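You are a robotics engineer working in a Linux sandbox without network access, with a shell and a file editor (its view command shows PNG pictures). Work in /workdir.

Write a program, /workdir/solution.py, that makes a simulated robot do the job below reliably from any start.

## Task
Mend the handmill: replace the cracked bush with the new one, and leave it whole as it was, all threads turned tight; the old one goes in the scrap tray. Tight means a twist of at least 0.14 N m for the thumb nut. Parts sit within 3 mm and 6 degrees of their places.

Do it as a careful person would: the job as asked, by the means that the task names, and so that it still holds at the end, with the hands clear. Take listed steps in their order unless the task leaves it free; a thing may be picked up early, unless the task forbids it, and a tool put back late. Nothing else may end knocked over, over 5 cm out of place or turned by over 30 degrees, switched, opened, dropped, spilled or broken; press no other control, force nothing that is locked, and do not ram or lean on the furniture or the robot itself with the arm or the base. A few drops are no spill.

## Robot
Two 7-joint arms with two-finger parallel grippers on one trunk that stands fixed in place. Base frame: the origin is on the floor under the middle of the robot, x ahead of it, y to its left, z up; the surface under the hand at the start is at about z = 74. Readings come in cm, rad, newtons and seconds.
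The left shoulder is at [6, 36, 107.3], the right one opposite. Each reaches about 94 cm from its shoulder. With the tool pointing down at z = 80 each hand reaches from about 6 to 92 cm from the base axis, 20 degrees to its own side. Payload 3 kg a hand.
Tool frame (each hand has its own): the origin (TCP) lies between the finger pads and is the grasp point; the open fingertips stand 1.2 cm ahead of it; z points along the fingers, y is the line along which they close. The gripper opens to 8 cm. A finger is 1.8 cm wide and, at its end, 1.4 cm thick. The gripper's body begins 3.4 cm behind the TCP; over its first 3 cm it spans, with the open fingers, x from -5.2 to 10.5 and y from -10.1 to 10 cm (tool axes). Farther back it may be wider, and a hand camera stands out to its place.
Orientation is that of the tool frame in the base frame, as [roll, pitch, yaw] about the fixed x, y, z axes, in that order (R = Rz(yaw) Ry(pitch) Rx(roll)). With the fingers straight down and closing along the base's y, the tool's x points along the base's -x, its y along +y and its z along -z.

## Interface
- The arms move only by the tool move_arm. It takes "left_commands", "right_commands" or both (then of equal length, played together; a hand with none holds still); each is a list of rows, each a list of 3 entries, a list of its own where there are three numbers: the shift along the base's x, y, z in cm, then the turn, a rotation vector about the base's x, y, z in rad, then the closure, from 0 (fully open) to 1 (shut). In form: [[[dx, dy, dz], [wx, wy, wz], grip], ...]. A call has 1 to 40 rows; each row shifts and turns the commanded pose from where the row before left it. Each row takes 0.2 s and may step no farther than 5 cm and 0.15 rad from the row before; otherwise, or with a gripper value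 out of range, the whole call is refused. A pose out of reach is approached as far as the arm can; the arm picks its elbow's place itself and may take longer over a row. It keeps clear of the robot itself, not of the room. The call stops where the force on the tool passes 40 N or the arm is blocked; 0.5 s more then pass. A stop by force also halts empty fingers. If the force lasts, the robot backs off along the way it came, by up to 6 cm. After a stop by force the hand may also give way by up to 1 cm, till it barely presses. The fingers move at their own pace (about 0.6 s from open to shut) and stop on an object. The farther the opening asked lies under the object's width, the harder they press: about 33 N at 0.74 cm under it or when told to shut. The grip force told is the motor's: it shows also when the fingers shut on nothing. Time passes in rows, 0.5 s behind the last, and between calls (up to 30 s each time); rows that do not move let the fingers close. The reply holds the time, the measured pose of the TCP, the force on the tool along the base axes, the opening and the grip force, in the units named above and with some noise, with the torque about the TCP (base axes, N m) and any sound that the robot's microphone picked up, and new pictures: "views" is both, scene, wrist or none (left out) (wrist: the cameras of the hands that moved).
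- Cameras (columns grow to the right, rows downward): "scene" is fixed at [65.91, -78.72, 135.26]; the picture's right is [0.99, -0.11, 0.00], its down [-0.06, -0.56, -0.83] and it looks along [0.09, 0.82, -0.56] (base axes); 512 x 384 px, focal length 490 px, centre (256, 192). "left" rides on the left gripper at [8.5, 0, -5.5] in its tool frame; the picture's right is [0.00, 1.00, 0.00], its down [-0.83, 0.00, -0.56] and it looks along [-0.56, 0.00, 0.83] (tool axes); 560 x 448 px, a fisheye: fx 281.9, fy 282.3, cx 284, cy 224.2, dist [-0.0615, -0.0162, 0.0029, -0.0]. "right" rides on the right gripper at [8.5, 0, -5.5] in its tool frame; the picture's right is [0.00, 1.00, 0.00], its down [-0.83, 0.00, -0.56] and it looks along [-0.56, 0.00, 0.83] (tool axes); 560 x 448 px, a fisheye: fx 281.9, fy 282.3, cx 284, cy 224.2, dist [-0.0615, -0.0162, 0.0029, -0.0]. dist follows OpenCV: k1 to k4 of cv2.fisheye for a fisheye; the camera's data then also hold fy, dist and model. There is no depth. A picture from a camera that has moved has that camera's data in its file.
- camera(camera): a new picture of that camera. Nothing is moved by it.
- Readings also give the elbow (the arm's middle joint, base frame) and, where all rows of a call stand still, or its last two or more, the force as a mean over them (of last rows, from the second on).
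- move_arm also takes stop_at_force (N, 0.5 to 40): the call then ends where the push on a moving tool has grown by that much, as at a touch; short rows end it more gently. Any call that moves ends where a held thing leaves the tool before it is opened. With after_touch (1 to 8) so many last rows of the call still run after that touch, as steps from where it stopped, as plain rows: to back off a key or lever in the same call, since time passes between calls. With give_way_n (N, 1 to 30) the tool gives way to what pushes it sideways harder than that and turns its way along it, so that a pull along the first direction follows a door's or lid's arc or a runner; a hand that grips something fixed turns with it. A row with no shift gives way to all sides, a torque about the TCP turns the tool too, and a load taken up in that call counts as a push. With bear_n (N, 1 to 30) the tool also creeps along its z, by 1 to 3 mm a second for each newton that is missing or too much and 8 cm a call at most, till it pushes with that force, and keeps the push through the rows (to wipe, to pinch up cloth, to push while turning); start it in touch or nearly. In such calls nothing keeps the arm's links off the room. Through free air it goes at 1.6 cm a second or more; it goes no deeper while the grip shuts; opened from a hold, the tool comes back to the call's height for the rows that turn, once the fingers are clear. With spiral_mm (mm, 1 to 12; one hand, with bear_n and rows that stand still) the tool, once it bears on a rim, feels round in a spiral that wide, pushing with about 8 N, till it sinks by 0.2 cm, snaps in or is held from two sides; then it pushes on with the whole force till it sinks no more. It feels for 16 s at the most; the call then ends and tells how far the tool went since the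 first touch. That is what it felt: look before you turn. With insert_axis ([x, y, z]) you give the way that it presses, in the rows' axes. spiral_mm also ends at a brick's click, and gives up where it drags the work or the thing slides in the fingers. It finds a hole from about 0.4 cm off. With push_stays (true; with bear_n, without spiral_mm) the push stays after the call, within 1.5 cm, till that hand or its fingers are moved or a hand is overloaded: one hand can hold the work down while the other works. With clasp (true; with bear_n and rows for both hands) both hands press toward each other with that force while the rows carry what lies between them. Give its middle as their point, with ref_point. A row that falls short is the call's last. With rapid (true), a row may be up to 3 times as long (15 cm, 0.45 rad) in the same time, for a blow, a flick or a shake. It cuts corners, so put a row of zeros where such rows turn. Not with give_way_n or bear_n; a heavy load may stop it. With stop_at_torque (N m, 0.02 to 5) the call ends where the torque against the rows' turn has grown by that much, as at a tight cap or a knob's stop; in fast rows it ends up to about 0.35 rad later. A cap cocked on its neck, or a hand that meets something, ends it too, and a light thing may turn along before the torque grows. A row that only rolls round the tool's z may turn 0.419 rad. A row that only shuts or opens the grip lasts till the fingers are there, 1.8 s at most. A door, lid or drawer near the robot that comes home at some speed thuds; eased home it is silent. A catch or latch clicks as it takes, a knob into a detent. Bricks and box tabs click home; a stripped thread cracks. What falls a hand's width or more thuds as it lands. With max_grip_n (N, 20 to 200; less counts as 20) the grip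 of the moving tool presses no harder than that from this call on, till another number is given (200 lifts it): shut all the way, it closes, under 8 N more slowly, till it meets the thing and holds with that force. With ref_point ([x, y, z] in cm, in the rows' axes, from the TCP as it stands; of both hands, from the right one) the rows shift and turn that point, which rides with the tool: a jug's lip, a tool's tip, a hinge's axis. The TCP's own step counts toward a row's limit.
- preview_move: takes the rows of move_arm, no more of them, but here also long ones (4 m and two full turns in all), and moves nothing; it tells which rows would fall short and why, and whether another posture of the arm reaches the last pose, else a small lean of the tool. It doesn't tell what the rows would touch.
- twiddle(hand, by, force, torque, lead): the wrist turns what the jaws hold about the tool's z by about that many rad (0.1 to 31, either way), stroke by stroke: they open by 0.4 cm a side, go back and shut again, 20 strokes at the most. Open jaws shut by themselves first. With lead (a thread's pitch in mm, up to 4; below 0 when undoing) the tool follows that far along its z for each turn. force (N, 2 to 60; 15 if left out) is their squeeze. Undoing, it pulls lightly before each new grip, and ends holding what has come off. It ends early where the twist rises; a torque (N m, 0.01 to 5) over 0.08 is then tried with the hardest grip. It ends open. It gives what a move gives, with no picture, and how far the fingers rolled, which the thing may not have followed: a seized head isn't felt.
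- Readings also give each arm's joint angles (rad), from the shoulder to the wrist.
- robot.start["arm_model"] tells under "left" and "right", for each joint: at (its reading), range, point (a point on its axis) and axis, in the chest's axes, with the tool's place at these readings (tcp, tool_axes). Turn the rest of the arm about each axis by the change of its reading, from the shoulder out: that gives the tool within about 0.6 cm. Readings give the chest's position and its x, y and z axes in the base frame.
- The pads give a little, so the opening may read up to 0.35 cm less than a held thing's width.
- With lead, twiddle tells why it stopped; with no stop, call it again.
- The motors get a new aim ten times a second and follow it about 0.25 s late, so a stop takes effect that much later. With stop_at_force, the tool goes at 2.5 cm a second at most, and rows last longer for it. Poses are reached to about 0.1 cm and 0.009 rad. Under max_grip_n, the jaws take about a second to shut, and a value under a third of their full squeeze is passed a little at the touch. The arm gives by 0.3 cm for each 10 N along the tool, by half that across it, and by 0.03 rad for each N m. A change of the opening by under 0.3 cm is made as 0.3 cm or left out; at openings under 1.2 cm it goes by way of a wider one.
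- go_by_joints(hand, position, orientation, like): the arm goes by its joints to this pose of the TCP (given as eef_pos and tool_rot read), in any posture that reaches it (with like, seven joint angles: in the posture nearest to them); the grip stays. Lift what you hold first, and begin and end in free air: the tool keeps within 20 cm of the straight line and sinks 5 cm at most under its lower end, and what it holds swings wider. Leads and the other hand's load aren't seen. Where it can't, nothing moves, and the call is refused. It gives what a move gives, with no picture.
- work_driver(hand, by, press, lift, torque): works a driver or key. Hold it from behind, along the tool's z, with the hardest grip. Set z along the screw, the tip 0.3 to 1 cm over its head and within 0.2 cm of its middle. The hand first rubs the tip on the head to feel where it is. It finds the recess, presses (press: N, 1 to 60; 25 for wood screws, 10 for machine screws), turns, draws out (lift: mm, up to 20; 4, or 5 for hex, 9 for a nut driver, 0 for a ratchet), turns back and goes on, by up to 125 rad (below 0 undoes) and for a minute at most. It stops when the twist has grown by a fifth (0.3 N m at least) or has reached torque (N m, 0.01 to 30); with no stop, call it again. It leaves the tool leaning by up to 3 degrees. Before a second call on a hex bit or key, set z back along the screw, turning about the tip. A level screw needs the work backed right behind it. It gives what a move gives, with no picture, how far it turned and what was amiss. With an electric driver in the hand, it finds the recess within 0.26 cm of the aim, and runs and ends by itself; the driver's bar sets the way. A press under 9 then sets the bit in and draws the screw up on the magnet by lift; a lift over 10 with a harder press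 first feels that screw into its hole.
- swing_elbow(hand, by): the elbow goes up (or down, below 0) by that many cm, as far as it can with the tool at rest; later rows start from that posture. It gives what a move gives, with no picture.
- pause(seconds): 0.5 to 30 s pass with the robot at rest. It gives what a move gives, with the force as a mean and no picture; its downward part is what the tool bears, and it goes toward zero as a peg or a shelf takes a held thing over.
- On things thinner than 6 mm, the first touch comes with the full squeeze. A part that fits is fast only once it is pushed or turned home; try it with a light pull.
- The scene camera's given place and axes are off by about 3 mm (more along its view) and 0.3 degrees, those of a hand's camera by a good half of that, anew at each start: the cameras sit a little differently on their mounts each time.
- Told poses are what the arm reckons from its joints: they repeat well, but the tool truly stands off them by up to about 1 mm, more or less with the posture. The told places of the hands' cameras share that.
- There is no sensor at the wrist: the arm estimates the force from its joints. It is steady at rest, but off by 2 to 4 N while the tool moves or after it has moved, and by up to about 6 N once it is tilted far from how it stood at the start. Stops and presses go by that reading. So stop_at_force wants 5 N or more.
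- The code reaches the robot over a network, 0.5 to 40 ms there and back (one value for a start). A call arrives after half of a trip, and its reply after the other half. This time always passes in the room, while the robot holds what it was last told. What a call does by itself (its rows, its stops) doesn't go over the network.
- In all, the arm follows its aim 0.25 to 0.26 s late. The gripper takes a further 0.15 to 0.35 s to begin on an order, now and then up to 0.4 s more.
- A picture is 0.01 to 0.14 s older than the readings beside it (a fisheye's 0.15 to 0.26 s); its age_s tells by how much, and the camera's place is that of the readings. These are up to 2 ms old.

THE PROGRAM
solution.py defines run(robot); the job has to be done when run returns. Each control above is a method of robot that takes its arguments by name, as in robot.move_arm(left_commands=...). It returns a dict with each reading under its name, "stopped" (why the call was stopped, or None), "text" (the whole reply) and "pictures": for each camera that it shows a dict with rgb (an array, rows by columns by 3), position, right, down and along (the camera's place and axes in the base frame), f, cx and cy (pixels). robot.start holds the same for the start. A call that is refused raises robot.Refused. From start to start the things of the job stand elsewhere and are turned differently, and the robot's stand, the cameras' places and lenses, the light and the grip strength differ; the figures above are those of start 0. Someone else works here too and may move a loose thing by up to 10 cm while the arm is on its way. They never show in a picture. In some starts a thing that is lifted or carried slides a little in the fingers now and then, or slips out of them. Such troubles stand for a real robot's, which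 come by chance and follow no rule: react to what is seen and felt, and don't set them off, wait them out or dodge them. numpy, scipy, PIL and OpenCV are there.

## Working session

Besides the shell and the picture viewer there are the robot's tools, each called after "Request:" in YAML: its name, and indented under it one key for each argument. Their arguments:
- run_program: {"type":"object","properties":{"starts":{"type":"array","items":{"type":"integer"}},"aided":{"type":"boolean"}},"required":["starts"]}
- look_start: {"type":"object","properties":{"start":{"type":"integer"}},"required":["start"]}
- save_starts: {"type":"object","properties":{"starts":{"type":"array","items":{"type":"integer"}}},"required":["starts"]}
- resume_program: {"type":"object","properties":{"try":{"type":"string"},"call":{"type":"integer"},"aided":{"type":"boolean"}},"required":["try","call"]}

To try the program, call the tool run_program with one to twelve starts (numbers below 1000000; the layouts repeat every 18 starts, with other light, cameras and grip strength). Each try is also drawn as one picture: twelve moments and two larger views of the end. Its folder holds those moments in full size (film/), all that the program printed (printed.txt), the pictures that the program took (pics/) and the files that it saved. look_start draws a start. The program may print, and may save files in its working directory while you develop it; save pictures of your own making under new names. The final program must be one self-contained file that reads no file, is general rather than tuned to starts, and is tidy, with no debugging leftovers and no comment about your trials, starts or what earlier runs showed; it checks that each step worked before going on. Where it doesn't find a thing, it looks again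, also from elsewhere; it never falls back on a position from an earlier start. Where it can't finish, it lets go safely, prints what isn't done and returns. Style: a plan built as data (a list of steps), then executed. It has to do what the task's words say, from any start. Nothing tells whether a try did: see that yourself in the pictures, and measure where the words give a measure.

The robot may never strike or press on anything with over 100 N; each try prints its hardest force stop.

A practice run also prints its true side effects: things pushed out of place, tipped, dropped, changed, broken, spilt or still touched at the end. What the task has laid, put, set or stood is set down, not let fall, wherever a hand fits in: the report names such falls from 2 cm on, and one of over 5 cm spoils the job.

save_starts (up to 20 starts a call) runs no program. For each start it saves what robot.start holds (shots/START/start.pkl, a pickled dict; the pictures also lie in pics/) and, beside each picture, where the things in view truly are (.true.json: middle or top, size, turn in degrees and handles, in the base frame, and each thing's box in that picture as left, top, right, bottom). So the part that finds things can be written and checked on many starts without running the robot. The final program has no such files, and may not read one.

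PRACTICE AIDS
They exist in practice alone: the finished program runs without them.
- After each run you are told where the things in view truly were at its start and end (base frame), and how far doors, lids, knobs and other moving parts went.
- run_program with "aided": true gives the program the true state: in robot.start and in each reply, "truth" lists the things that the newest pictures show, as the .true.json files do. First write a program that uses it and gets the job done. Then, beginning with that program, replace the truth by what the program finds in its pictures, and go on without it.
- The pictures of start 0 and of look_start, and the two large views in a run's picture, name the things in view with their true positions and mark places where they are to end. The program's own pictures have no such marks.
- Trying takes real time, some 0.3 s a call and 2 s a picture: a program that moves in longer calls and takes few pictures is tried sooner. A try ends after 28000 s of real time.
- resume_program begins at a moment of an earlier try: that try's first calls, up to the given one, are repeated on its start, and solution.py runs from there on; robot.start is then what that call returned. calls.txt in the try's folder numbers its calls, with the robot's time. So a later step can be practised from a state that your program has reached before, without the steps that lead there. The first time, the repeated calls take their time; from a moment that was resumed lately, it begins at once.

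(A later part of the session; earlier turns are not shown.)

View /workdir/tmp/m601.png

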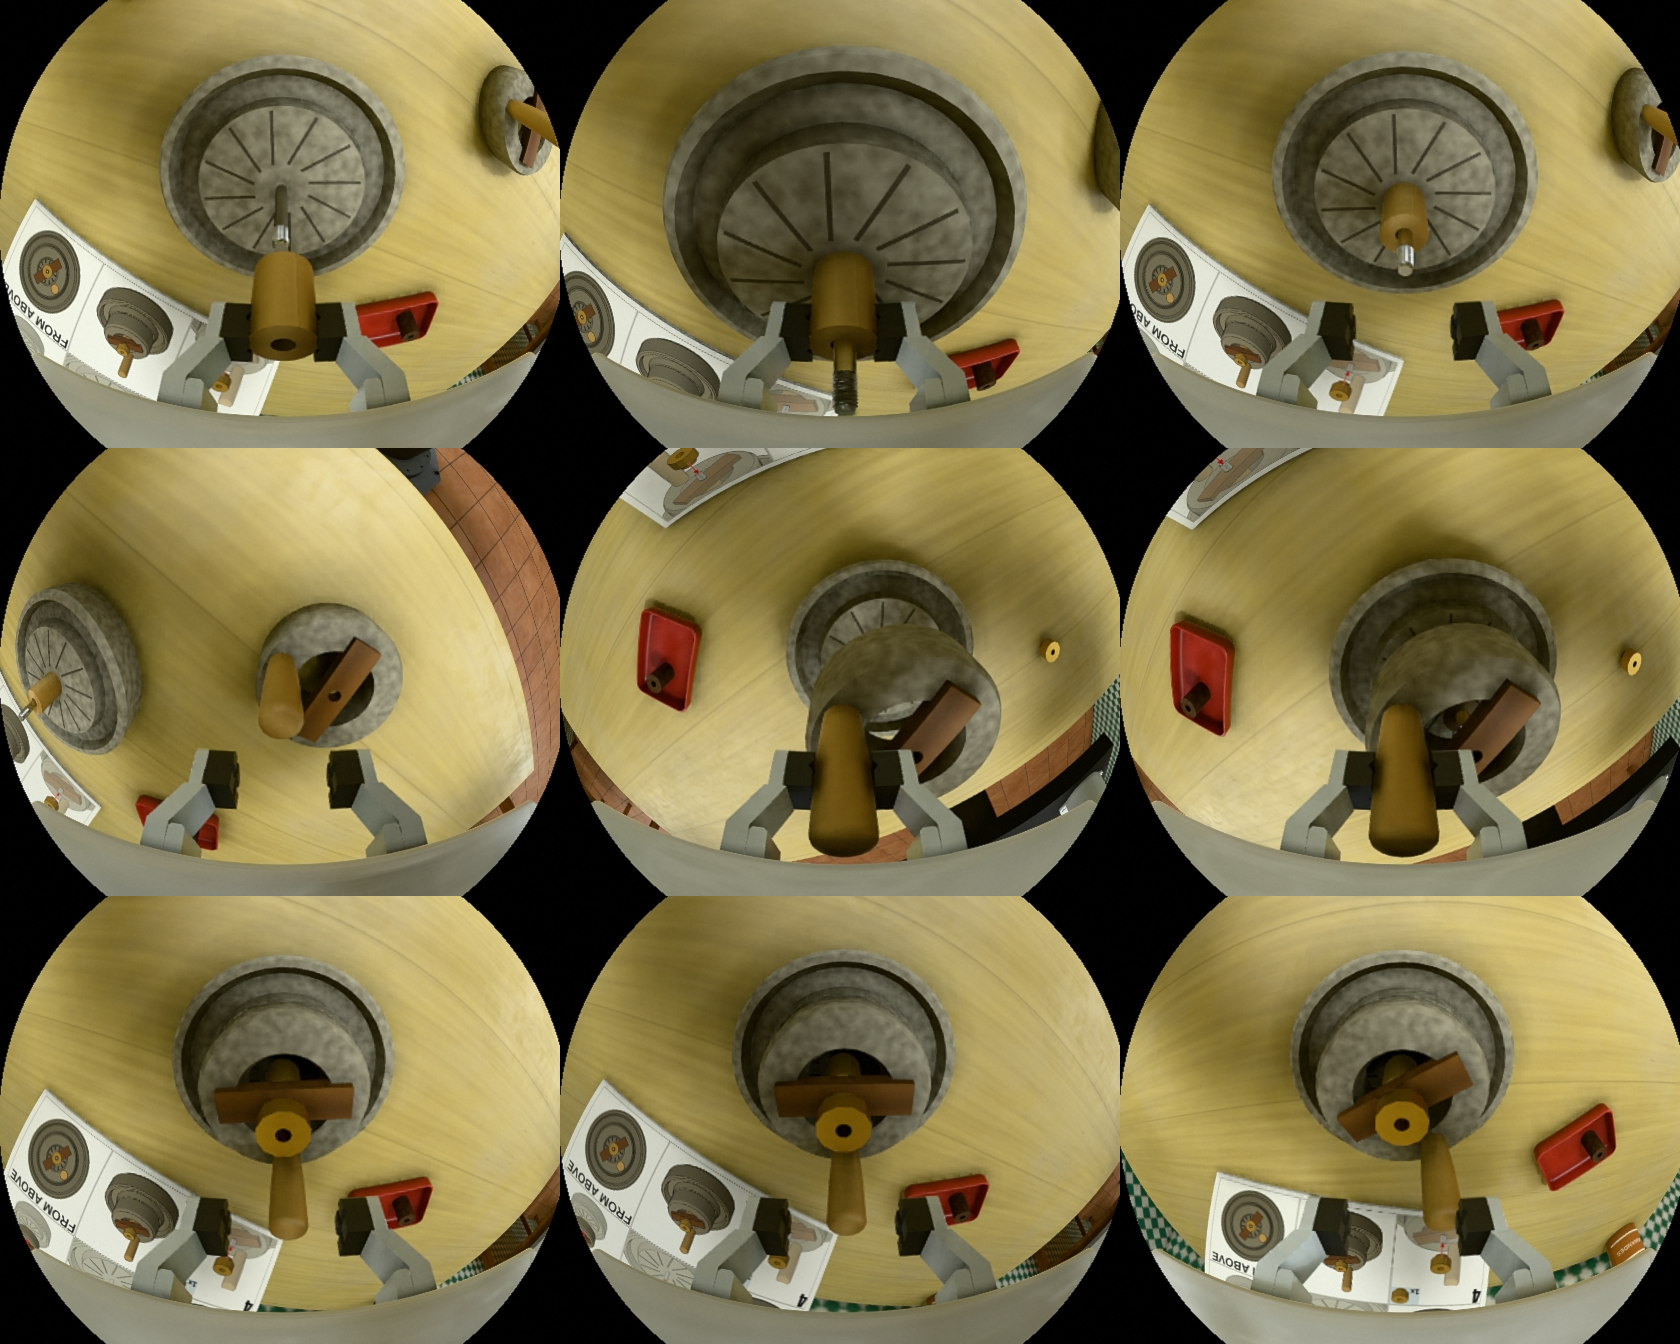

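Request:
run_program:
  starts: [612,613,614,615,616,617,618,619,620,621,622,623]

```text
start 612: the program ran to its end; ended at 591 s after 213 calls; force stops 0; side effects: none; picture: runs/041_start612/film.png
truly, at the start (base frame, cm): bed stone middle [78.9, -14.6, 79.6], turned -36.0 degrees; new bush middle [72.4, -31.6, 75.8], turned 96.0 degrees; runner stone middle [78.9, -14.6, 84.5], turned 114.0 degrees; thumb nut middle [78.9, -14.6, 84.9], turned -36.0 degrees; cracked bush middle [78.9, -14.6, 80.8], turned -36.0 degrees; scrap tray top [89.0, 16.6, 74.4], turned -59.0 degrees
truly, at the end (base frame, cm): bed stone middle [78.8, -14.7, 79.6], turned -37.0 degrees; new bush middle [78.7, -14.8, 80.8], turned 112.0 degrees; runner stone middle [78.8, -14.7, 84.5], turned 113.0 degrees; thumb nut middle [78.8, -14.7, 84.9], turned -90.0 degrees; cracked bush middle [89.0, 16.6, 76.2], turned 24.0 degrees; scrap tray top [89.0, 16.6, 74.4], turned -59.0 degrees
find the mill, the tray and the new bush
unscrew the thumb nut
lay the thumb nut aside
lift off the runner
put the cracked bush in the scrap tray
put the new bush on the spindle
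put the runner back
put the thumb nut back and turn it tight
take the hands away
Done: the handmill is mended.

start 613: the program ran to its end; ended at 528 s after 204 calls; force stops 0; side effects: none; picture: runs/041_start613/film.png
truly, at the start (base frame, cm): bed stone middle [81.0, -11.9, 79.6], turned -88.0 degrees; new bush middle [58.2, -12.3, 75.8], turned 137.0 degrees; runner stone middle [81.0, -11.9, 84.5], turned 62.0 degrees; thumb nut middle [81.0, -11.9, 84.9], turned -88.0 degrees; cracked bush middle [81.0, -11.9, 80.8], turned -88.0 degrees; scrap tray top [70.2, 7.0, 74.4], turned -92.0 degrees; scrap tray middle [70.2, 7.0, 75.1], turned -92.0 degrees
truly, at the end (base frame, cm): bed stone middle [80.8, -11.9, 79.6], turned -89.0 degrees; new bush middle [80.8, -11.9, 80.8], turned 129.0 degrees; runner stone middle [80.9, -11.9, 84.5], turned 61.0 degrees; thumb nut middle [80.8, -11.9, 84.9], turned -18.0 degrees; cracked bush middle [70.4, 7.0, 76.2], turned -70.0 degrees; scrap tray top [70.2, 7.0, 74.4], turned -92.0 degrees
find the mill, the tray and the new bush
unscrew the thumb nut
lay the thumb nut aside
lift off the runner
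put the cracked bush in the scrap tray
put the new bush on the spindle
put the runner back
put the thumb nut back and turn it tight
take the hands away
Done: the handmill is mended.

start 614: the program ran to its end; ended at 724 s after 324 calls; force stops 0; side effects: none; picture: runs/041_start614/film.png
truly, at the start (base frame, cm): bed stone middle [70.1, -18.6, 79.6], turned -118.0 degrees; new bush middle [88.5, -11.3, 75.8], turned -85.0 degrees; runner stone middle [70.1, -18.6, 84.5], turned 32.0 degrees; thumb nut middle [70.1, -18.6, 84.9], turned -118.0 degrees; cracked bush middle [70.1, -18.6, 80.8], turned -118.0 degrees; scrap tray top [67.6, 9.2, 74.4], turned -83.0 degrees; scrap tray middle [67.6, 9.2, 75.1], turned -83.0 degrees
truly, at the end (base frame, cm): bed stone middle [69.9, -18.8, 79.6], turned -119.0 degrees; new bush middle [69.9, -18.8, 80.8], turned 128.0 degrees; runner stone middle [70.0, -18.8, 84.5], turned 31.0 degrees; thumb nut middle [69.9, -18.8, 84.9], turned -141.0 degrees; cracked bush middle [67.5, 9.1, 76.2], turned -97.0 degrees; scrap tray top [67.6, 9.2, 74.4], turned -83.0 degrees
find the mill, the tray and the new bush
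unscrew the thumb nut
lay the thumb nut aside
lift off the runner
put the cracked bush in the scrap tray
put the new bush on the spindle
put the runner back
put the thumb nut back and turn it tight
    the thumb nut slipped out of the fingers
    the thumb nut slipped out of the fingers
take the hands away
Done: the handmill is mended.

start 615: the program ran to its end; ended at 576 s after 209 calls; force stops 0; side effects: none; picture: runs/041_start615/film.png
truly, at the start (base frame, cm): bed stone middle [80.0, -6.7, 79.6], turned -37.0 degrees; new bush middle [79.9, -29.2, 75.8], turned 115.0 degrees; runner stone middle [80.0, -6.7, 84.5], turned 113.0 degrees; thumb nut middle [80.0, -6.7, 84.9], turned -37.0 degrees; cracked bush middle [80.0, -6.7, 80.8], turned -37.0 degrees; scrap tray top [86.1, 17.4, 74.4], turned -70.0 degrees; scrap tray middle [86.1, 17.4, 75.1], turned -70.0 degrees
truly, at the end (base frame, cm): bed stone middle [80.0, -6.7, 79.6], turned -37.0 degrees; new bush middle [80.0, -6.8, 80.8], turned 135.0 degrees; runner stone middle [80.0, -6.7, 84.5], turned 112.0 degrees; thumb nut middle [80.0, -6.7, 84.9], turned -94.0 degrees; cracked bush middle [86.0, 17.4, 76.2], turned -19.0 degrees; scrap tray top [86.1, 17.4, 74.4], turned -70.0 degrees
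find the mill, the tray and the new bush
unscrew the thumb nut
lay the thumb nut aside
lift off the runner
put the cracked bush in the scrap tray
put the new bush on the spindle
put the runner back
put the thumb nut back and turn it tight
take the hands away
Done: the handmill is mended.

start 616: the program ran to its end; ended at 582 s after 213 calls; force stops 0; side effects: none; picture: runs/041_start616/film.png
truly, at the start (base frame, cm): bed stone middle [75.2, -1.4, 79.6], turned -123.0 degrees; new bush middle [74.5, -21.4, 75.8], turned -21.0 degrees; runner stone middle [75.2, -1.4, 84.5], turned 27.0 degrees; thumb nut middle [75.2, -1.4, 84.9], turned -123.0 degrees; cracked bush middle [75.2, -1.4, 80.8], turned -123.0 degrees; scrap tray top [72.9, 22.9, 74.4], turned -124.0 degrees; scrap tray middle [72.9, 22.9, 75.1], turned -124.0 degrees
truly, at the end (base frame, cm): bed stone middle [75.2, -1.5, 79.6], turned -123.0 degrees; new bush middle [75.2, -1.5, 80.8], turned -9.0 degrees; runner stone middle [75.3, -1.5, 84.5], turned 28.0 degrees; thumb nut middle [75.2, -1.5, 84.9], turned -27.0 degrees; cracked bush middle [73.0, 22.8, 76.2], turned -105.0 degrees; scrap tray top [72.9, 22.9, 74.4], turned -124.0 degrees
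find the mill, the tray and the new bush
unscrew the thumb nut
lay the thumb nut aside
lift off the runner
put the cracked bush in the scrap tray
put the new bush on the spindle
put the runner back
put the thumb nut back and turn it tight
take the hands away
Done: the handmill is mended.

start 617: the program ran to its end; ended at 755 s after 276 calls; force stops 0; side effects: none; picture: runs/041_start617/film.png
truly, at the start (base frame, cm): bed stone middle [64.3, 5.1, 79.6], turned -96.0 degrees; new bush middle [80.7, 4.8, 75.8], turned 137.0 degrees; runner stone middle [64.3, 5.2, 84.5], turned 54.0 degrees; thumb nut middle [64.3, 5.1, 84.9], turned -96.0 degrees; cracked bush middle [64.3, 5.1, 80.8], turned -96.0 degrees; scrap tray top [78.0, 24.3, 74.4], turned -78.0 degrees; scrap tray middle [78.0, 24.3, 75.1], turned -78.0 degrees
truly, at the end (base frame, cm): bed stone middle [64.3, 5.1, 79.6], turned -96.0 degrees; new bush middle [64.3, 5.1, 80.8], turned 130.0 degrees; runner stone middle [64.3, 5.1, 84.5], turned 54.0 degrees; thumb nut middle [64.3, 5.1, 84.9], turned 121.0 degrees; cracked bush middle [78.2, 24.4, 75.6], turned -99.0 degrees; scrap tray top [78.0, 24.3, 74.4], turned -78.0 degrees
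find the mill, the tray and the new bush
unscrew the thumb nut
lay the thumb nut aside
lift off the runner
put the cracked bush in the scrap tray
    the cracked bush slipped out of the fingers
put the new bush on the spindle
    the new bush slipped out of the fingers
put the runner back
put the thumb nut back and turn it tight
take the hands away
Done: the handmill is mended.

start 618: the program ran to its end; ended at 578 s after 213 calls; force stops 0; side effects: none; picture: runs/041_start618/film.png
truly, at the start (base frame, cm): bed stone middle [71.3, -0.1, 79.6], turned -107.0 degrees; new bush middle [74.1, -19.0, 75.8], turned -119.0 degrees; runner stone middle [71.3, -0.1, 84.5], turned 43.0 degrees; thumb nut middle [71.3, -0.1, 84.9], turned -107.0 degrees; cracked bush middle [71.3, -0.1, 80.8], turned -107.0 degrees; scrap tray top [68.9, 23.5, 74.4], turned -61.0 degrees; scrap tray middle [68.9, 23.5, 75.1], turned -61.0 degrees
truly, at the end (base frame, cm): bed stone middle [71.3, -0.2, 79.6], turned -107.0 degrees; new bush middle [71.3, -0.2, 80.8], turned -106.0 degrees; runner stone middle [71.3, -0.1, 84.5], turned 42.0 degrees; thumb nut middle [71.3, -0.2, 84.9], turned -48.0 degrees; cracked bush middle [68.8, 23.5, 76.2], turned -81.0 degrees; scrap tray top [68.9, 23.5, 74.4], turned -61.0 degrees
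find the mill, the tray and the new bush
unscrew the thumb nut
lay the thumb nut aside
lift off the runner
put the cracked bush in the scrap tray
put the new bush on the spindle
put the runner back
put the thumb nut back and turn it tight
take the hands away
Done: the handmill is mended.

start 619: the program ran to its end; ended at 591 s after 212 calls; force stops 0; side effects: none; picture: runs/041_start619/film.png
truly, at the start (base frame, cm): bed stone middle [76.7, -5.9, 79.6], turned -126.0 degrees; new bush middle [78.1, -22.3, 75.8], turned 40.0 degrees; runner stone middle [76.7, -5.9, 84.5], turned 24.0 degrees; thumb nut middle [76.7, -5.9, 84.9], turned -126.0 degrees; cracked bush middle [76.7, -5.9, 80.8], turned -126.0 degrees; scrap tray top [90.3, 16.1, 74.4], turned -58.0 degrees
truly, at the end (base frame, cm): bed stone middle [76.6, -5.9, 79.6], turned -125.0 degrees; new bush middle [76.6, -5.9, 80.8], turned 47.0 degrees; runner stone middle [76.7, -5.8, 84.5], turned 25.0 degrees; thumb nut middle [76.6, -5.9, 84.9], turned -25.0 degrees; cracked bush middle [89.3, 17.5, 76.2], turned -108.0 degrees; scrap tray top [90.3, 16.1, 74.4], turned -58.0 degrees
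find the mill, the tray and the new bush
unscrew the thumb nut
lay the thumb nut aside
lift off the runner
put the cracked bush in the scrap tray
put the new bush on the spindle
put the runner back
put the thumb nut back and turn it tight
take the hands away
Done: the handmill is mended.

start 620: the program ran to its end; ended at 574 s after 219 calls; force stops 0; side effects: none; picture: runs/041_start620/film.png
truly, at the start (base frame, cm): bed stone middle [67.0, -11.8, 79.6], turned -90.0 degrees; new bush middle [80.4, -18.6, 75.8], turned -111.0 degrees; runner stone middle [67.0, -11.8, 84.5], turned 60.0 degrees; thumb nut middle [67.0, -11.8, 84.9], turned -90.0 degrees; cracked bush middle [67.0, -11.8, 80.8], turned -90.0 degrees; scrap tray top [72.2, 6.5, 74.4], turned -114.0 degrees; scrap tray middle [72.2, 6.5, 75.1], turned -114.0 degrees
truly, at the end (base frame, cm): bed stone middle [67.1, -11.9, 79.6], turned -90.0 degrees; new bush middle [67.1, -11.9, 80.8], turned -90.0 degrees; runner stone middle [67.0, -11.9, 84.5], turned 60.0 degrees; thumb nut middle [67.1, -11.9, 84.9], turned -11.0 degrees; cracked bush middle [71.9, 6.3, 76.2], turned -81.0 degrees; scrap tray top [72.2, 6.5, 74.4], turned -114.0 degrees
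find the mill, the tray and the new bush
unscrew the thumb nut
lay the thumb nut aside
lift off the runner
put the cracked bush in the scrap tray
put the new bush on the spindle
    the new bush is not where it was
put the runner back
put the thumb nut back and turn it tight
take the hands away
Done: the handmill is mended.

start 621: the program ran to its end; ended at 624 s after 238 calls; force stops 0; side effects: none; picture: runs/041_start621/film.png
truly, at the start (base frame, cm): bed stone middle [75.6, -11.3, 79.6], turned -111.0 degrees; new bush middle [82.9, -28.3, 75.8], turned -155.0 degrees; runner stone middle [75.6, -11.3, 84.5], turned 39.0 degrees; thumb nut middle [75.6, -11.3, 84.9], turned -111.0 degrees; cracked bush middle [75.6, -11.3, 80.8], turned -111.0 degrees; scrap tray top [80.4, 16.6, 74.4], turned -85.0 degrees; scrap tray middle [80.4, 16.6, 75.1], turned -85.0 degrees
truly, at the end (base frame, cm): bed stone middle [75.6, -11.3, 79.6], turned -111.0 degrees; new bush middle [75.7, -11.3, 80.8], turned -137.0 degrees; runner stone middle [75.7, -11.3, 84.5], turned 38.0 degrees; thumb nut middle [75.6, -11.3, 84.9], turned -78.0 degrees; cracked bush middle [80.6, 16.6, 76.2], turned -95.0 degrees; scrap tray top [80.4, 16.6, 74.4], turned -85.0 degrees
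find the mill, the tray and the new bush
unscrew the thumb nut
lay the thumb nut aside
lift off the runner
put the cracked bush in the scrap tray
put the new bush on the spindle
put the runner back
put the thumb nut back and turn it tight
    the thumb nut is not where it was
take the hands away
Done: the handmill is mended.

start 622: the program ran to its end; ended at 590 s after 214 calls; force stops 0; side effects: none; picture: runs/041_start622/film.png
truly, at the start (base frame, cm): bed stone middle [67.8, -0.4, 79.6], turned -119.0 degrees; new bush middle [87.4, 7.0, 75.8], turned 152.0 degrees; runner stone middle [67.8, -0.4, 84.5], turned 31.0 degrees; thumb nut middle [67.8, -0.4, 84.9], turned -119.0 degrees; cracked bush middle [67.8, -0.4, 80.8], turned -119.0 degrees; scrap tray top [71.8, 20.4, 74.4], turned -74.0 degrees; scrap tray middle [71.8, 20.4, 75.1], turned -74.0 degrees
truly, at the end (base frame, cm): bed stone middle [67.8, -0.4, 79.6], turned -119.0 degrees; new bush middle [67.7, -0.3, 80.8], turned -89.0 degrees; runner stone middle [67.7, -0.4, 84.5], turned 30.0 degrees; thumb nut middle [67.8, -0.4, 84.9], turned -96.0 degrees; cracked bush middle [71.7, 20.4, 76.2], turned -101.0 degrees; scrap tray top [71.8, 20.4, 74.4], turned -74.0 degrees
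find the mill, the tray and the new bush
unscrew the thumb nut
lay the thumb nut aside
lift off the runner
put the cracked bush in the scrap tray
put the new bush on the spindle
put the runner back
put the thumb nut back and turn it tight
take the hands away
Done: the handmill is mended.

start 623: the program ran to its end; ended at 565 s after 210 calls; force stops 0; side effects: none; picture: runs/041_start623/film.png
truly, at the start (base frame, cm): bed stone middle [74.6, -5.8, 79.6], turned -79.0 degrees; new bush middle [60.1, -25.6, 75.8], turned 116.0 degrees; runner stone middle [74.6, -5.8, 84.5], turned 71.0 degrees; thumb nut middle [74.6, -5.8, 84.9], turned -79.0 degrees; cracked bush middle [74.6, -5.8, 80.8], turned -79.0 degrees; scrap tray top [79.2, 15.3, 74.4], turned -115.0 degrees; scrap tray middle [79.2, 15.3, 75.1], turned -115.0 degrees
truly, at the end (base frame, cm): bed stone middle [74.5, -5.8, 79.6], turned -80.0 degrees; new bush middle [74.5, -5.7, 80.8], turned 125.0 degrees; runner stone middle [74.5, -5.7, 84.5], turned 70.0 degrees; thumb nut middle [74.5, -5.8, 84.9], turned -39.0 degrees; cracked bush middle [79.4, 15.2, 76.2], turned -65.0 degrees; scrap tray top [79.2, 15.3, 74.4], turned -115.0 degrees
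find the mill, the tray and the new bush
unscrew the thumb nut
lay the thumb nut aside
lift off the runner
put the cracked bush in the scrap tray
put the new bush on the spindle
put the runner back
put the thumb nut back and turn it tight
take the hands away
Done: the handmill is mended.
```

View /workdir/runs/041_start617/film.png

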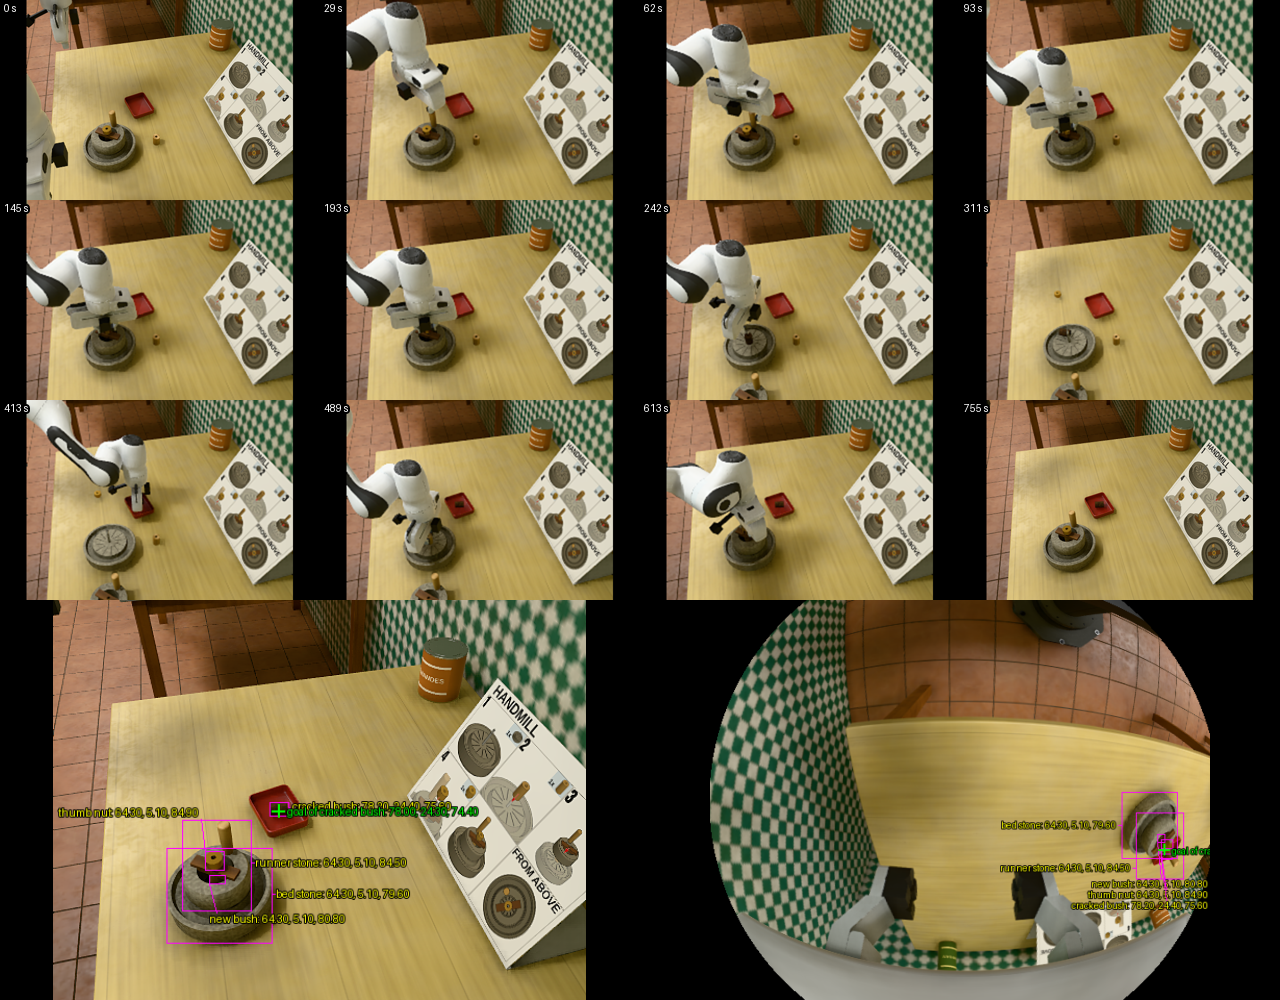

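View /workdir/runs/041_start614/film.png

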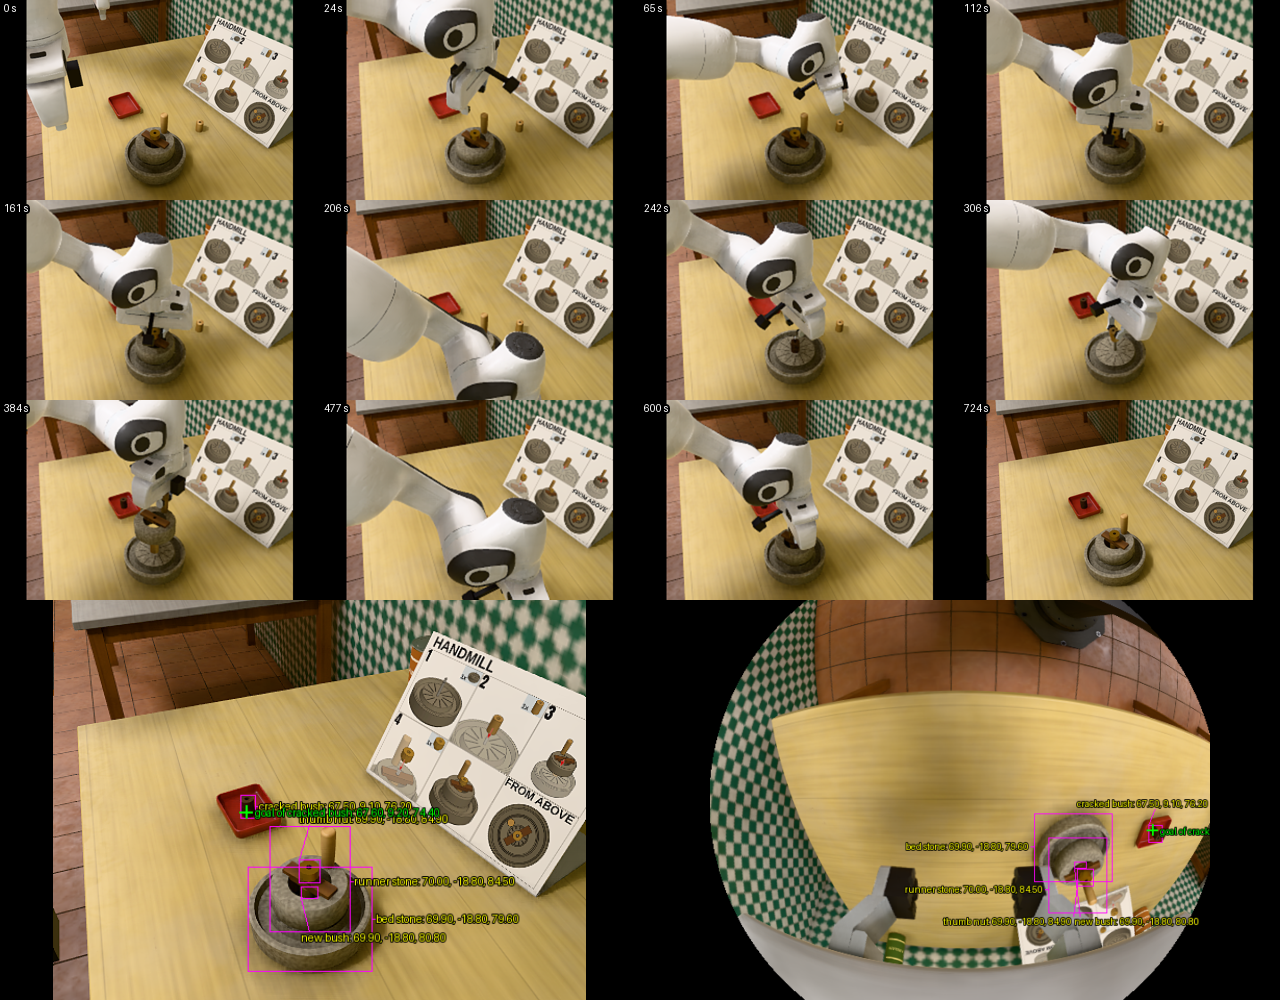

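Request:
run_program:
  starts: [624,625,626,627,628,629,630,631,632,633,634,635]

```text
start 624: the program ran to its end; ended at 620 s after 243 calls; force stops 0; side effects: none; picture: runs/042_start624/film.png
truly, at the start (base frame, cm): bed stone middle [78.0, -6.5, 79.6], turned -117.0 degrees; new bush middle [58.9, -18.6, 75.8], turned 97.0 degrees; runner stone middle [78.0, -6.5, 84.5], turned 33.0 degrees; thumb nut middle [78.0, -6.5, 84.9], turned -117.0 degrees; cracked bush middle [78.0, -6.5, 80.8], turned -117.0 degrees; scrap tray top [87.7, 15.3, 74.4], turned -74.0 degrees; scrap tray middle [87.7, 15.3, 75.1], turned -74.0 degrees
truly, at the end (base frame, cm): bed stone middle [77.9, -6.5, 79.6], turned -117.0 degrees; new bush middle [77.9, -6.5, 80.8], turned 104.0 degrees; runner stone middle [78.0, -6.5, 84.5], turned 34.0 degrees; thumb nut middle [77.9, -6.5, 84.9], turned -50.0 degrees; cracked bush middle [87.9, 15.4, 76.2], turned -101.0 degrees; scrap tray top [87.7, 15.3, 74.4], turned -74.0 degrees
find the mill, the tray and the new bush
unscrew the thumb nut
lay the thumb nut aside
lift off the runner
put the cracked bush in the scrap tray
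put the new bush on the spindle
put the runner back
put the thumb nut back and turn it tight
take the hands away
Done: the handmill is mended.

start 625: the program ran to its end; ended at 614 s after 232 calls; force stops 0; side effects: none; picture: runs/042_start625/film.png
truly, at the start (base frame, cm): bed stone middle [72.3, -15.6, 79.6], turned -83.0 degrees; new bush middle [63.9, -35.0, 75.8], turned 105.0 degrees; runner stone middle [72.3, -15.6, 84.5], turned 67.0 degrees; thumb nut middle [72.3, -15.6, 84.9], turned -83.0 degrees; cracked bush middle [72.3, -15.6, 80.8], turned -83.0 degrees; scrap tray top [81.3, 6.8, 74.4], turned -103.0 degrees; scrap tray middle [81.3, 6.8, 75.1], turned -103.0 degrees
truly, at the end (base frame, cm): bed stone middle [72.3, -15.5, 79.6], turned -83.0 degrees; new bush middle [72.3, -15.4, 80.8], turned 122.0 degrees; runner stone middle [72.4, -15.4, 84.5], turned 66.0 degrees; thumb nut middle [72.3, -15.5, 84.9], turned -52.0 degrees; cracked bush middle [81.0, 4.8, 76.2], turned 65.0 degrees; scrap tray top [81.3, 6.8, 74.4], turned -103.0 degrees
find the mill, the tray and the new bush
unscrew the thumb nut
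lay the thumb nut aside
lift off the runner
put the cracked bush in the scrap tray
put the new bush on the spindle
put the runner back
    the runner slipped out of the fingers
put the thumb nut back and turn it tight
take the hands away
Done: the handmill is mended.

start 626: the program ran to its end; ended at 543 s after 201 calls; force stops 0; side effects: none; picture: runs/042_start626/film.png
truly, at the start (base frame, cm): bed stone middle [75.9, -8.8, 79.6], turned -76.0 degrees; new bush middle [85.8, -30.1, 75.8], turned 127.0 degrees; runner stone middle [75.9, -8.8, 84.5], turned 74.0 degrees; thumb nut middle [75.9, -8.8, 84.9], turned -76.0 degrees; cracked bush middle [75.9, -8.8, 80.8], turned -76.0 degrees; scrap tray top [69.3, 19.9, 74.4], turned -106.0 degrees; scrap tray middle [69.3, 19.9, 75.1], turned -106.0 degrees
truly, at the end (base frame, cm): bed stone middle [76.0, -8.8, 79.6], turned -76.0 degrees; new bush middle [76.0, -8.8, 80.8], turned 148.0 degrees; runner stone middle [76.0, -8.7, 84.5], turned 74.0 degrees; thumb nut middle [76.0, -8.8, 84.9], turned -41.0 degrees; cracked bush middle [68.9, 17.9, 76.2], turned 100.0 degrees; scrap tray top [69.3, 19.9, 74.4], turned -106.0 degrees
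find the mill, the tray and the new bush
unscrew the thumb nut
lay the thumb nut aside
lift off the runner
put the cracked bush in the scrap tray
put the new bush on the spindle
put the runner back
put the thumb nut back and turn it tight
take the hands away
Done: the handmill is mended.

start 627: the program ran to its end; ended at 739 s after 251 calls; force stops 0; side effects: none; picture: runs/042_start627/film.png
truly, at the start (base frame, cm): bed stone middle [82.9, -12.2, 79.6], turned -123.0 degrees; new bush middle [60.0, -13.4, 75.8], turned 45.0 degrees; runner stone middle [82.9, -12.2, 84.5], turned 27.0 degrees; thumb nut middle [82.9, -12.2, 84.9], turned -123.0 degrees; cracked bush middle [82.9, -12.2, 80.8], turned -123.0 degrees; scrap tray top [71.8, 14.1, 74.4], turned -85.0 degrees; scrap tray middle [71.8, 14.1, 75.1], turned -85.0 degrees
truly, at the end (base frame, cm): bed stone middle [83.0, -12.2, 79.6], turned -123.0 degrees; new bush middle [82.9, -12.2, 80.8], turned 41.0 degrees; runner stone middle [83.1, -12.2, 84.5], turned 27.0 degrees; thumb nut middle [83.0, -12.2, 84.9], turned -66.0 degrees; cracked bush middle [72.2, 12.3, 76.2], turned -102.0 degrees; scrap tray top [71.8, 14.1, 74.4], turned -85.0 degrees
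find the mill, the tray and the new bush
unscrew the thumb nut
lay the thumb nut aside
lift off the runner
put the cracked bush in the scrap tray
put the new bush on the spindle
put the runner back
put the thumb nut back and turn it tight
    the thumb nut is not where it was
take the hands away
Done: the handmill is mended.

start 628: the program ran to its end; ended at 566 s after 208 calls; force stops 0; side effects: none; picture: runs/042_start628/film.png
truly, at the start (base frame, cm): bed stone middle [76.4, -4.0, 79.6], turned -74.0 degrees; new bush middle [91.6, -25.6, 75.8], turned -179.0 degrees; runner stone middle [76.4, -4.0, 84.5], turned 76.0 degrees; thumb nut middle [76.4, -4.0, 84.9], turned -74.0 degrees; cracked bush middle [76.4, -4.0, 80.8], turned -74.0 degrees; scrap tray top [64.8, 16.1, 74.4], turned -127.0 degrees; scrap tray middle [64.8, 16.1, 75.1], turned -127.0 degrees
truly, at the end (base frame, cm): bed stone middle [76.3, -4.0, 79.6], turned -75.0 degrees; new bush middle [76.3, -4.1, 80.8], turned -45.0 degrees; runner stone middle [76.3, -4.0, 84.5], turned 74.0 degrees; thumb nut middle [76.3, -4.0, 84.9], turned -6.0 degrees; cracked bush middle [64.6, 15.9, 76.2], turned -83.0 degrees; scrap tray top [64.8, 16.1, 74.4], turned -127.0 degrees
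find the mill, the tray and the new bush
unscrew the thumb nut
lay the thumb nut aside
lift off the runner
put the cracked bush in the scrap tray
put the new bush on the spindle
put the runner back
put the thumb nut back and turn it tight
take the hands away
Done: the handmill is mended.

start 629: the program ran to its end; ended at 546 s after 200 calls; force stops 0; side effects: none; picture: runs/042_start629/film.png
truly, at the start (base frame, cm): bed stone middle [68.4, -20.6, 79.6], turned -84.0 degrees; new bush middle [57.4, -36.8, 75.8], turned -178.0 degrees; runner stone middle [68.4, -20.6, 84.5], turned 66.0 degrees; thumb nut middle [68.4, -20.6, 84.9], turned -84.0 degrees; cracked bush middle [68.4, -20.6, 80.8], turned -84.0 degrees; scrap tray top [77.5, 7.8, 74.4], turned -94.0 degrees
truly, at the end (base frame, cm): bed stone middle [68.4, -20.6, 79.6], turned -85.0 degrees; new bush middle [68.5, -20.7, 80.8], turned -164.0 degrees; runner stone middle [68.4, -20.6, 84.5], turned 65.0 degrees; thumb nut middle [68.4, -20.6, 84.9], turned -13.0 degrees; cracked bush middle [77.5, 5.8, 76.2], turned 80.0 degrees; scrap tray top [77.5, 7.8, 74.4], turned -94.0 degrees
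find the mill, the tray and the new bush
unscrew the thumb nut
lay the thumb nut aside
lift off the runner
put the cracked bush in the scrap tray
put the new bush on the spindle
put the runner back
put the thumb nut back and turn it tight
take the hands away
Done: the handmill is mended.

start 630: the program ran to its end; ended at 685 s after 250 calls; force stops 0; side effects: none; picture: runs/042_start630/film.png
truly, at the start (base frame, cm): bed stone middle [78.9, -14.6, 79.6], turned -36.0 degrees; new bush middle [72.4, -31.6, 75.8], turned 96.0 degrees; runner stone middle [78.9, -14.6, 84.5], turned 114.0 degrees; thumb nut middle [78.9, -14.6, 84.9], turned -36.0 degrees; cracked bush middle [78.9, -14.6, 80.8], turned -36.0 degrees; scrap tray top [89.0, 16.6, 74.4], turned -59.0 degrees
truly, at the end (base frame, cm): bed stone middle [78.8, -14.7, 79.6], turned -37.0 degrees; new bush middle [78.8, -14.7, 80.8], turned 112.0 degrees; runner stone middle [78.7, -14.7, 84.5], turned 113.0 degrees; thumb nut middle [78.8, -14.7, 84.9], turned 106.0 degrees; cracked bush middle [89.0, 16.6, 76.2], turned 25.0 degrees; scrap tray top [89.0, 16.6, 74.4], turned -59.0 degrees
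find the mill, the tray and the new bush
unscrew the thumb nut
lay the thumb nut aside
lift off the runner
put the cracked bush in the scrap tray
put the new bush on the spindle
put the runner back
put the thumb nut back and turn it tight
    the thumb nut slipped out of the fingers
take the hands away
Done: the handmill is mended.

start 631: the program ran to its end; ended at 710 s after 293 calls; force stops 0; side effects: none; picture: runs/042_start631/film.png
truly, at the start (base frame, cm): bed stone middle [81.0, -11.9, 79.6], turned -88.0 degrees; new bush middle [58.2, -12.2, 75.8], turned 137.0 degrees; runner stone middle [81.0, -11.8, 84.5], turned 62.0 degrees; thumb nut middle [81.0, -11.9, 84.9], turned -88.0 degrees; cracked bush middle [81.0, -11.9, 80.8], turned -88.0 degrees; scrap tray top [70.2, 7.1, 74.4], turned -92.0 degrees; scrap tray middle [70.2, 7.1, 75.1], turned -92.0 degrees
truly, at the end (base frame, cm): bed stone middle [80.9, -11.8, 79.6], turned -89.0 degrees; new bush middle [80.9, -11.8, 80.8], turned 137.0 degrees; runner stone middle [80.9, -11.7, 84.5], turned 61.0 degrees; thumb nut middle [80.9, -11.8, 84.9], turned -13.0 degrees; cracked bush middle [70.3, 7.0, 76.2], turned -70.0 degrees; scrap tray top [70.2, 7.1, 74.4], turned -92.0 degrees
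find the mill, the tray and the new bush
unscrew the thumb nut
lay the thumb nut aside
lift off the runner
put the cracked bush in the scrap tray
put the new bush on the spindle
    the new bush slipped out of the fingers
    the new bush slipped out of the fingers
    the new bush is not where it was
put the runner back
put the thumb nut back and turn it tight
take the hands away
Done: the handmill is mended.

start 632: the program ran to its end; ended at 604 s after 230 calls; force stops 0; side effects: none; picture: runs/042_start632/film.png
truly, at the start (base frame, cm): bed stone middle [70.1, -18.6, 79.6], turned -118.0 degrees; new bush middle [88.5, -11.3, 75.8], turned -85.0 degrees; runner stone middle [70.1, -18.6, 84.5], turned 32.0 degrees; thumb nut middle [70.1, -18.6, 84.9], turned -118.0 degrees; cracked bush middle [70.1, -18.6, 80.8], turned -118.0 degrees; scrap tray top [67.6, 9.2, 74.4], turned -83.0 degrees; scrap tray middle [67.6, 9.2, 75.1], turned -83.0 degrees
truly, at the end (base frame, cm): bed stone middle [70.0, -18.6, 79.6], turned -119.0 degrees; new bush middle [70.1, -18.6, 80.8], turned 110.0 degrees; runner stone middle [70.1, -18.6, 84.5], turned 31.0 degrees; thumb nut middle [70.0, -18.6, 84.9], turned -31.0 degrees; cracked bush middle [67.7, 9.1, 76.2], turned -105.0 degrees; scrap tray top [67.6, 9.2, 74.4], turned -83.0 degrees
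find the mill, the tray and the new bush
unscrew the thumb nut
lay the thumb nut aside
lift off the runner
    the runner slipped out of the fingers
put the cracked bush in the scrap tray
put the new bush on the spindle
put the runner back
put the thumb nut back and turn it tight
take the hands away
Done: the handmill is mended.

start 633: the program ran to its end; ended at 594 s after 228 calls; force stops 0; side effects: none; picture: runs/042_start633/film.png
truly, at the start (base frame, cm): bed stone middle [80.0, -6.7, 79.6], turned -37.0 degrees; new bush middle [79.9, -29.2, 75.8], turned 115.0 degrees; runner stone middle [80.0, -6.7, 84.5], turned 113.0 degrees; thumb nut middle [80.0, -6.7, 84.9], turned -37.0 degrees; cracked bush middle [80.0, -6.7, 80.8], turned -37.0 degrees; scrap tray top [86.1, 17.4, 74.4], turned -70.0 degrees
truly, at the end (base frame, cm): bed stone middle [80.0, -6.7, 79.6], turned -37.0 degrees; new bush middle [80.0, -6.7, 80.8], turned 135.0 degrees; runner stone middle [80.0, -6.7, 84.5], turned 112.0 degrees; thumb nut middle [80.0, -6.7, 84.9], turned -122.0 degrees; cracked bush middle [86.4, 17.5, 76.2], turned -20.0 degrees; scrap tray top [86.1, 17.4, 74.4], turned -70.0 degrees
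find the mill, the tray and the new bush
unscrew the thumb nut
lay the thumb nut aside
lift off the runner
put the cracked bush in the scrap tray
put the new bush on the spindle
put the runner back
put the thumb nut back and turn it tight
take the hands away
Done: the handmill is mended.

start 634: the program ran to its end; ended at 589 s after 215 calls; force stops 0; side effects: none; picture: runs/042_start634/film.png
truly, at the start (base frame, cm): bed stone middle [75.2, -1.4, 79.6], turned -123.0 degrees; new bush middle [74.5, -21.4, 75.8], turned -21.0 degrees; runner stone middle [75.2, -1.4, 84.5], turned 27.0 degrees; thumb nut middle [75.2, -1.4, 84.9], turned -123.0 degrees; cracked bush middle [75.2, -1.4, 80.8], turned -123.0 degrees; scrap tray top [72.9, 22.9, 74.4], turned -124.0 degrees; scrap tray middle [72.9, 22.9, 75.1], turned -124.0 degrees
truly, at the end (base frame, cm): bed stone middle [75.2, -1.4, 79.6], turned -123.0 degrees; new bush middle [75.2, -1.5, 80.8], turned -7.0 degrees; runner stone middle [75.1, -1.4, 84.5], turned 27.0 degrees; thumb nut middle [75.2, -1.4, 84.9], turned -51.0 degrees; cracked bush middle [73.1, 22.8, 76.2], turned -105.0 degrees; scrap tray top [72.9, 22.9, 74.4], turned -124.0 degrees
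find the mill, the tray and the new bush
unscrew the thumb nut
lay the thumb nut aside
lift off the runner
put the cracked bush in the scrap tray
put the new bush on the spindle
put the runner back
put the thumb nut back and turn it tight
take the hands away
Done: the handmill is mended.

start 635: the program ran to its end; ended at 554 s after 213 calls; force stops 0; side effects: none; picture: runs/042_start635/film.png
truly, at the start (base frame, cm): bed stone middle [64.3, 5.2, 79.6], turned -96.0 degrees; new bush middle [80.7, 4.9, 75.8], turned 137.0 degrees; runner stone middle [64.3, 5.2, 84.5], turned 54.0 degrees; thumb nut middle [64.3, 5.2, 84.9], turned -96.0 degrees; cracked bush middle [64.3, 5.2, 80.8], turned -96.0 degrees; scrap tray top [78.0, 24.3, 74.4], turned -78.0 degrees; scrap tray middle [78.0, 24.3, 75.1], turned -78.0 degrees
truly, at the end (base frame, cm): bed stone middle [64.3, 5.1, 79.6], turned -97.0 degrees; new bush middle [64.3, 5.1, 80.8], turned 136.0 degrees; runner stone middle [64.4, 5.1, 84.5], turned 52.0 degrees; thumb nut middle [64.3, 5.1, 84.9], turned 120.0 degrees; cracked bush middle [77.9, 24.4, 76.2], turned -77.0 degrees; scrap tray top [78.0, 24.3, 74.4], turned -78.0 degrees
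find the mill, the tray and the new bush
unscrew the thumb nut
lay the thumb nut aside
lift off the runner
put the cracked bush in the scrap tray
put the new bush on the spindle
put the runner back
put the thumb nut back and turn it tight
take the hands away
Done: the handmill is mended.
```

```bash
cd /workdir && cp solution.py tmp/final_042.py && md5sum solution.py runs/042_start635/solution.py && ls dev && grep -ln "loosen\|loosening" dev/*.py tmp/*.py 2>/dev/null; cat build.sh; tail -12 runs/042_start630/calls.txt | cut -c1-200
```

```text
9358afc5393f86e914e2add1c7047688  solution.py
9358afc5393f86e914e2add1c7047688  runs/042_start635/solution.py
base.py
cam.py
drops.py
e1.py
e2.py
e3.py
e4.py
e5.py
e6.py
e7.py
e8.py
ed.py
harness.py
layouts.py
lib.py
mkrestore.py
mock.py
nutdrops.py
runnerdrop.py
shapefit.py
sheet.py
stretch.py
survey.py
undo.py
dev/e7.py
#!/bin/bash
# build.sh [dev [scenario files]]
cd /workdir
if [ "$1" = dev ]; then shift; cat src/*.py dev/harness.py "$@" > solution.py; else cat src/*.py > solution.py; fi
python3 -m py_compile solution.py && wc -l solution.py
239 669.9 s move_arm
240 670.8 s move_arm
241 671.7 s move_arm
242 672.6 s move_arm
243 673.5 s move_arm
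244 674.5 s move_arm
245 675.4 s move_arm
246 676.7 s move_arm
247 678.2 s move_arm
248 679.1 s move_arm
249 680.8 s move_arm
250 684.8 s move_arm
```

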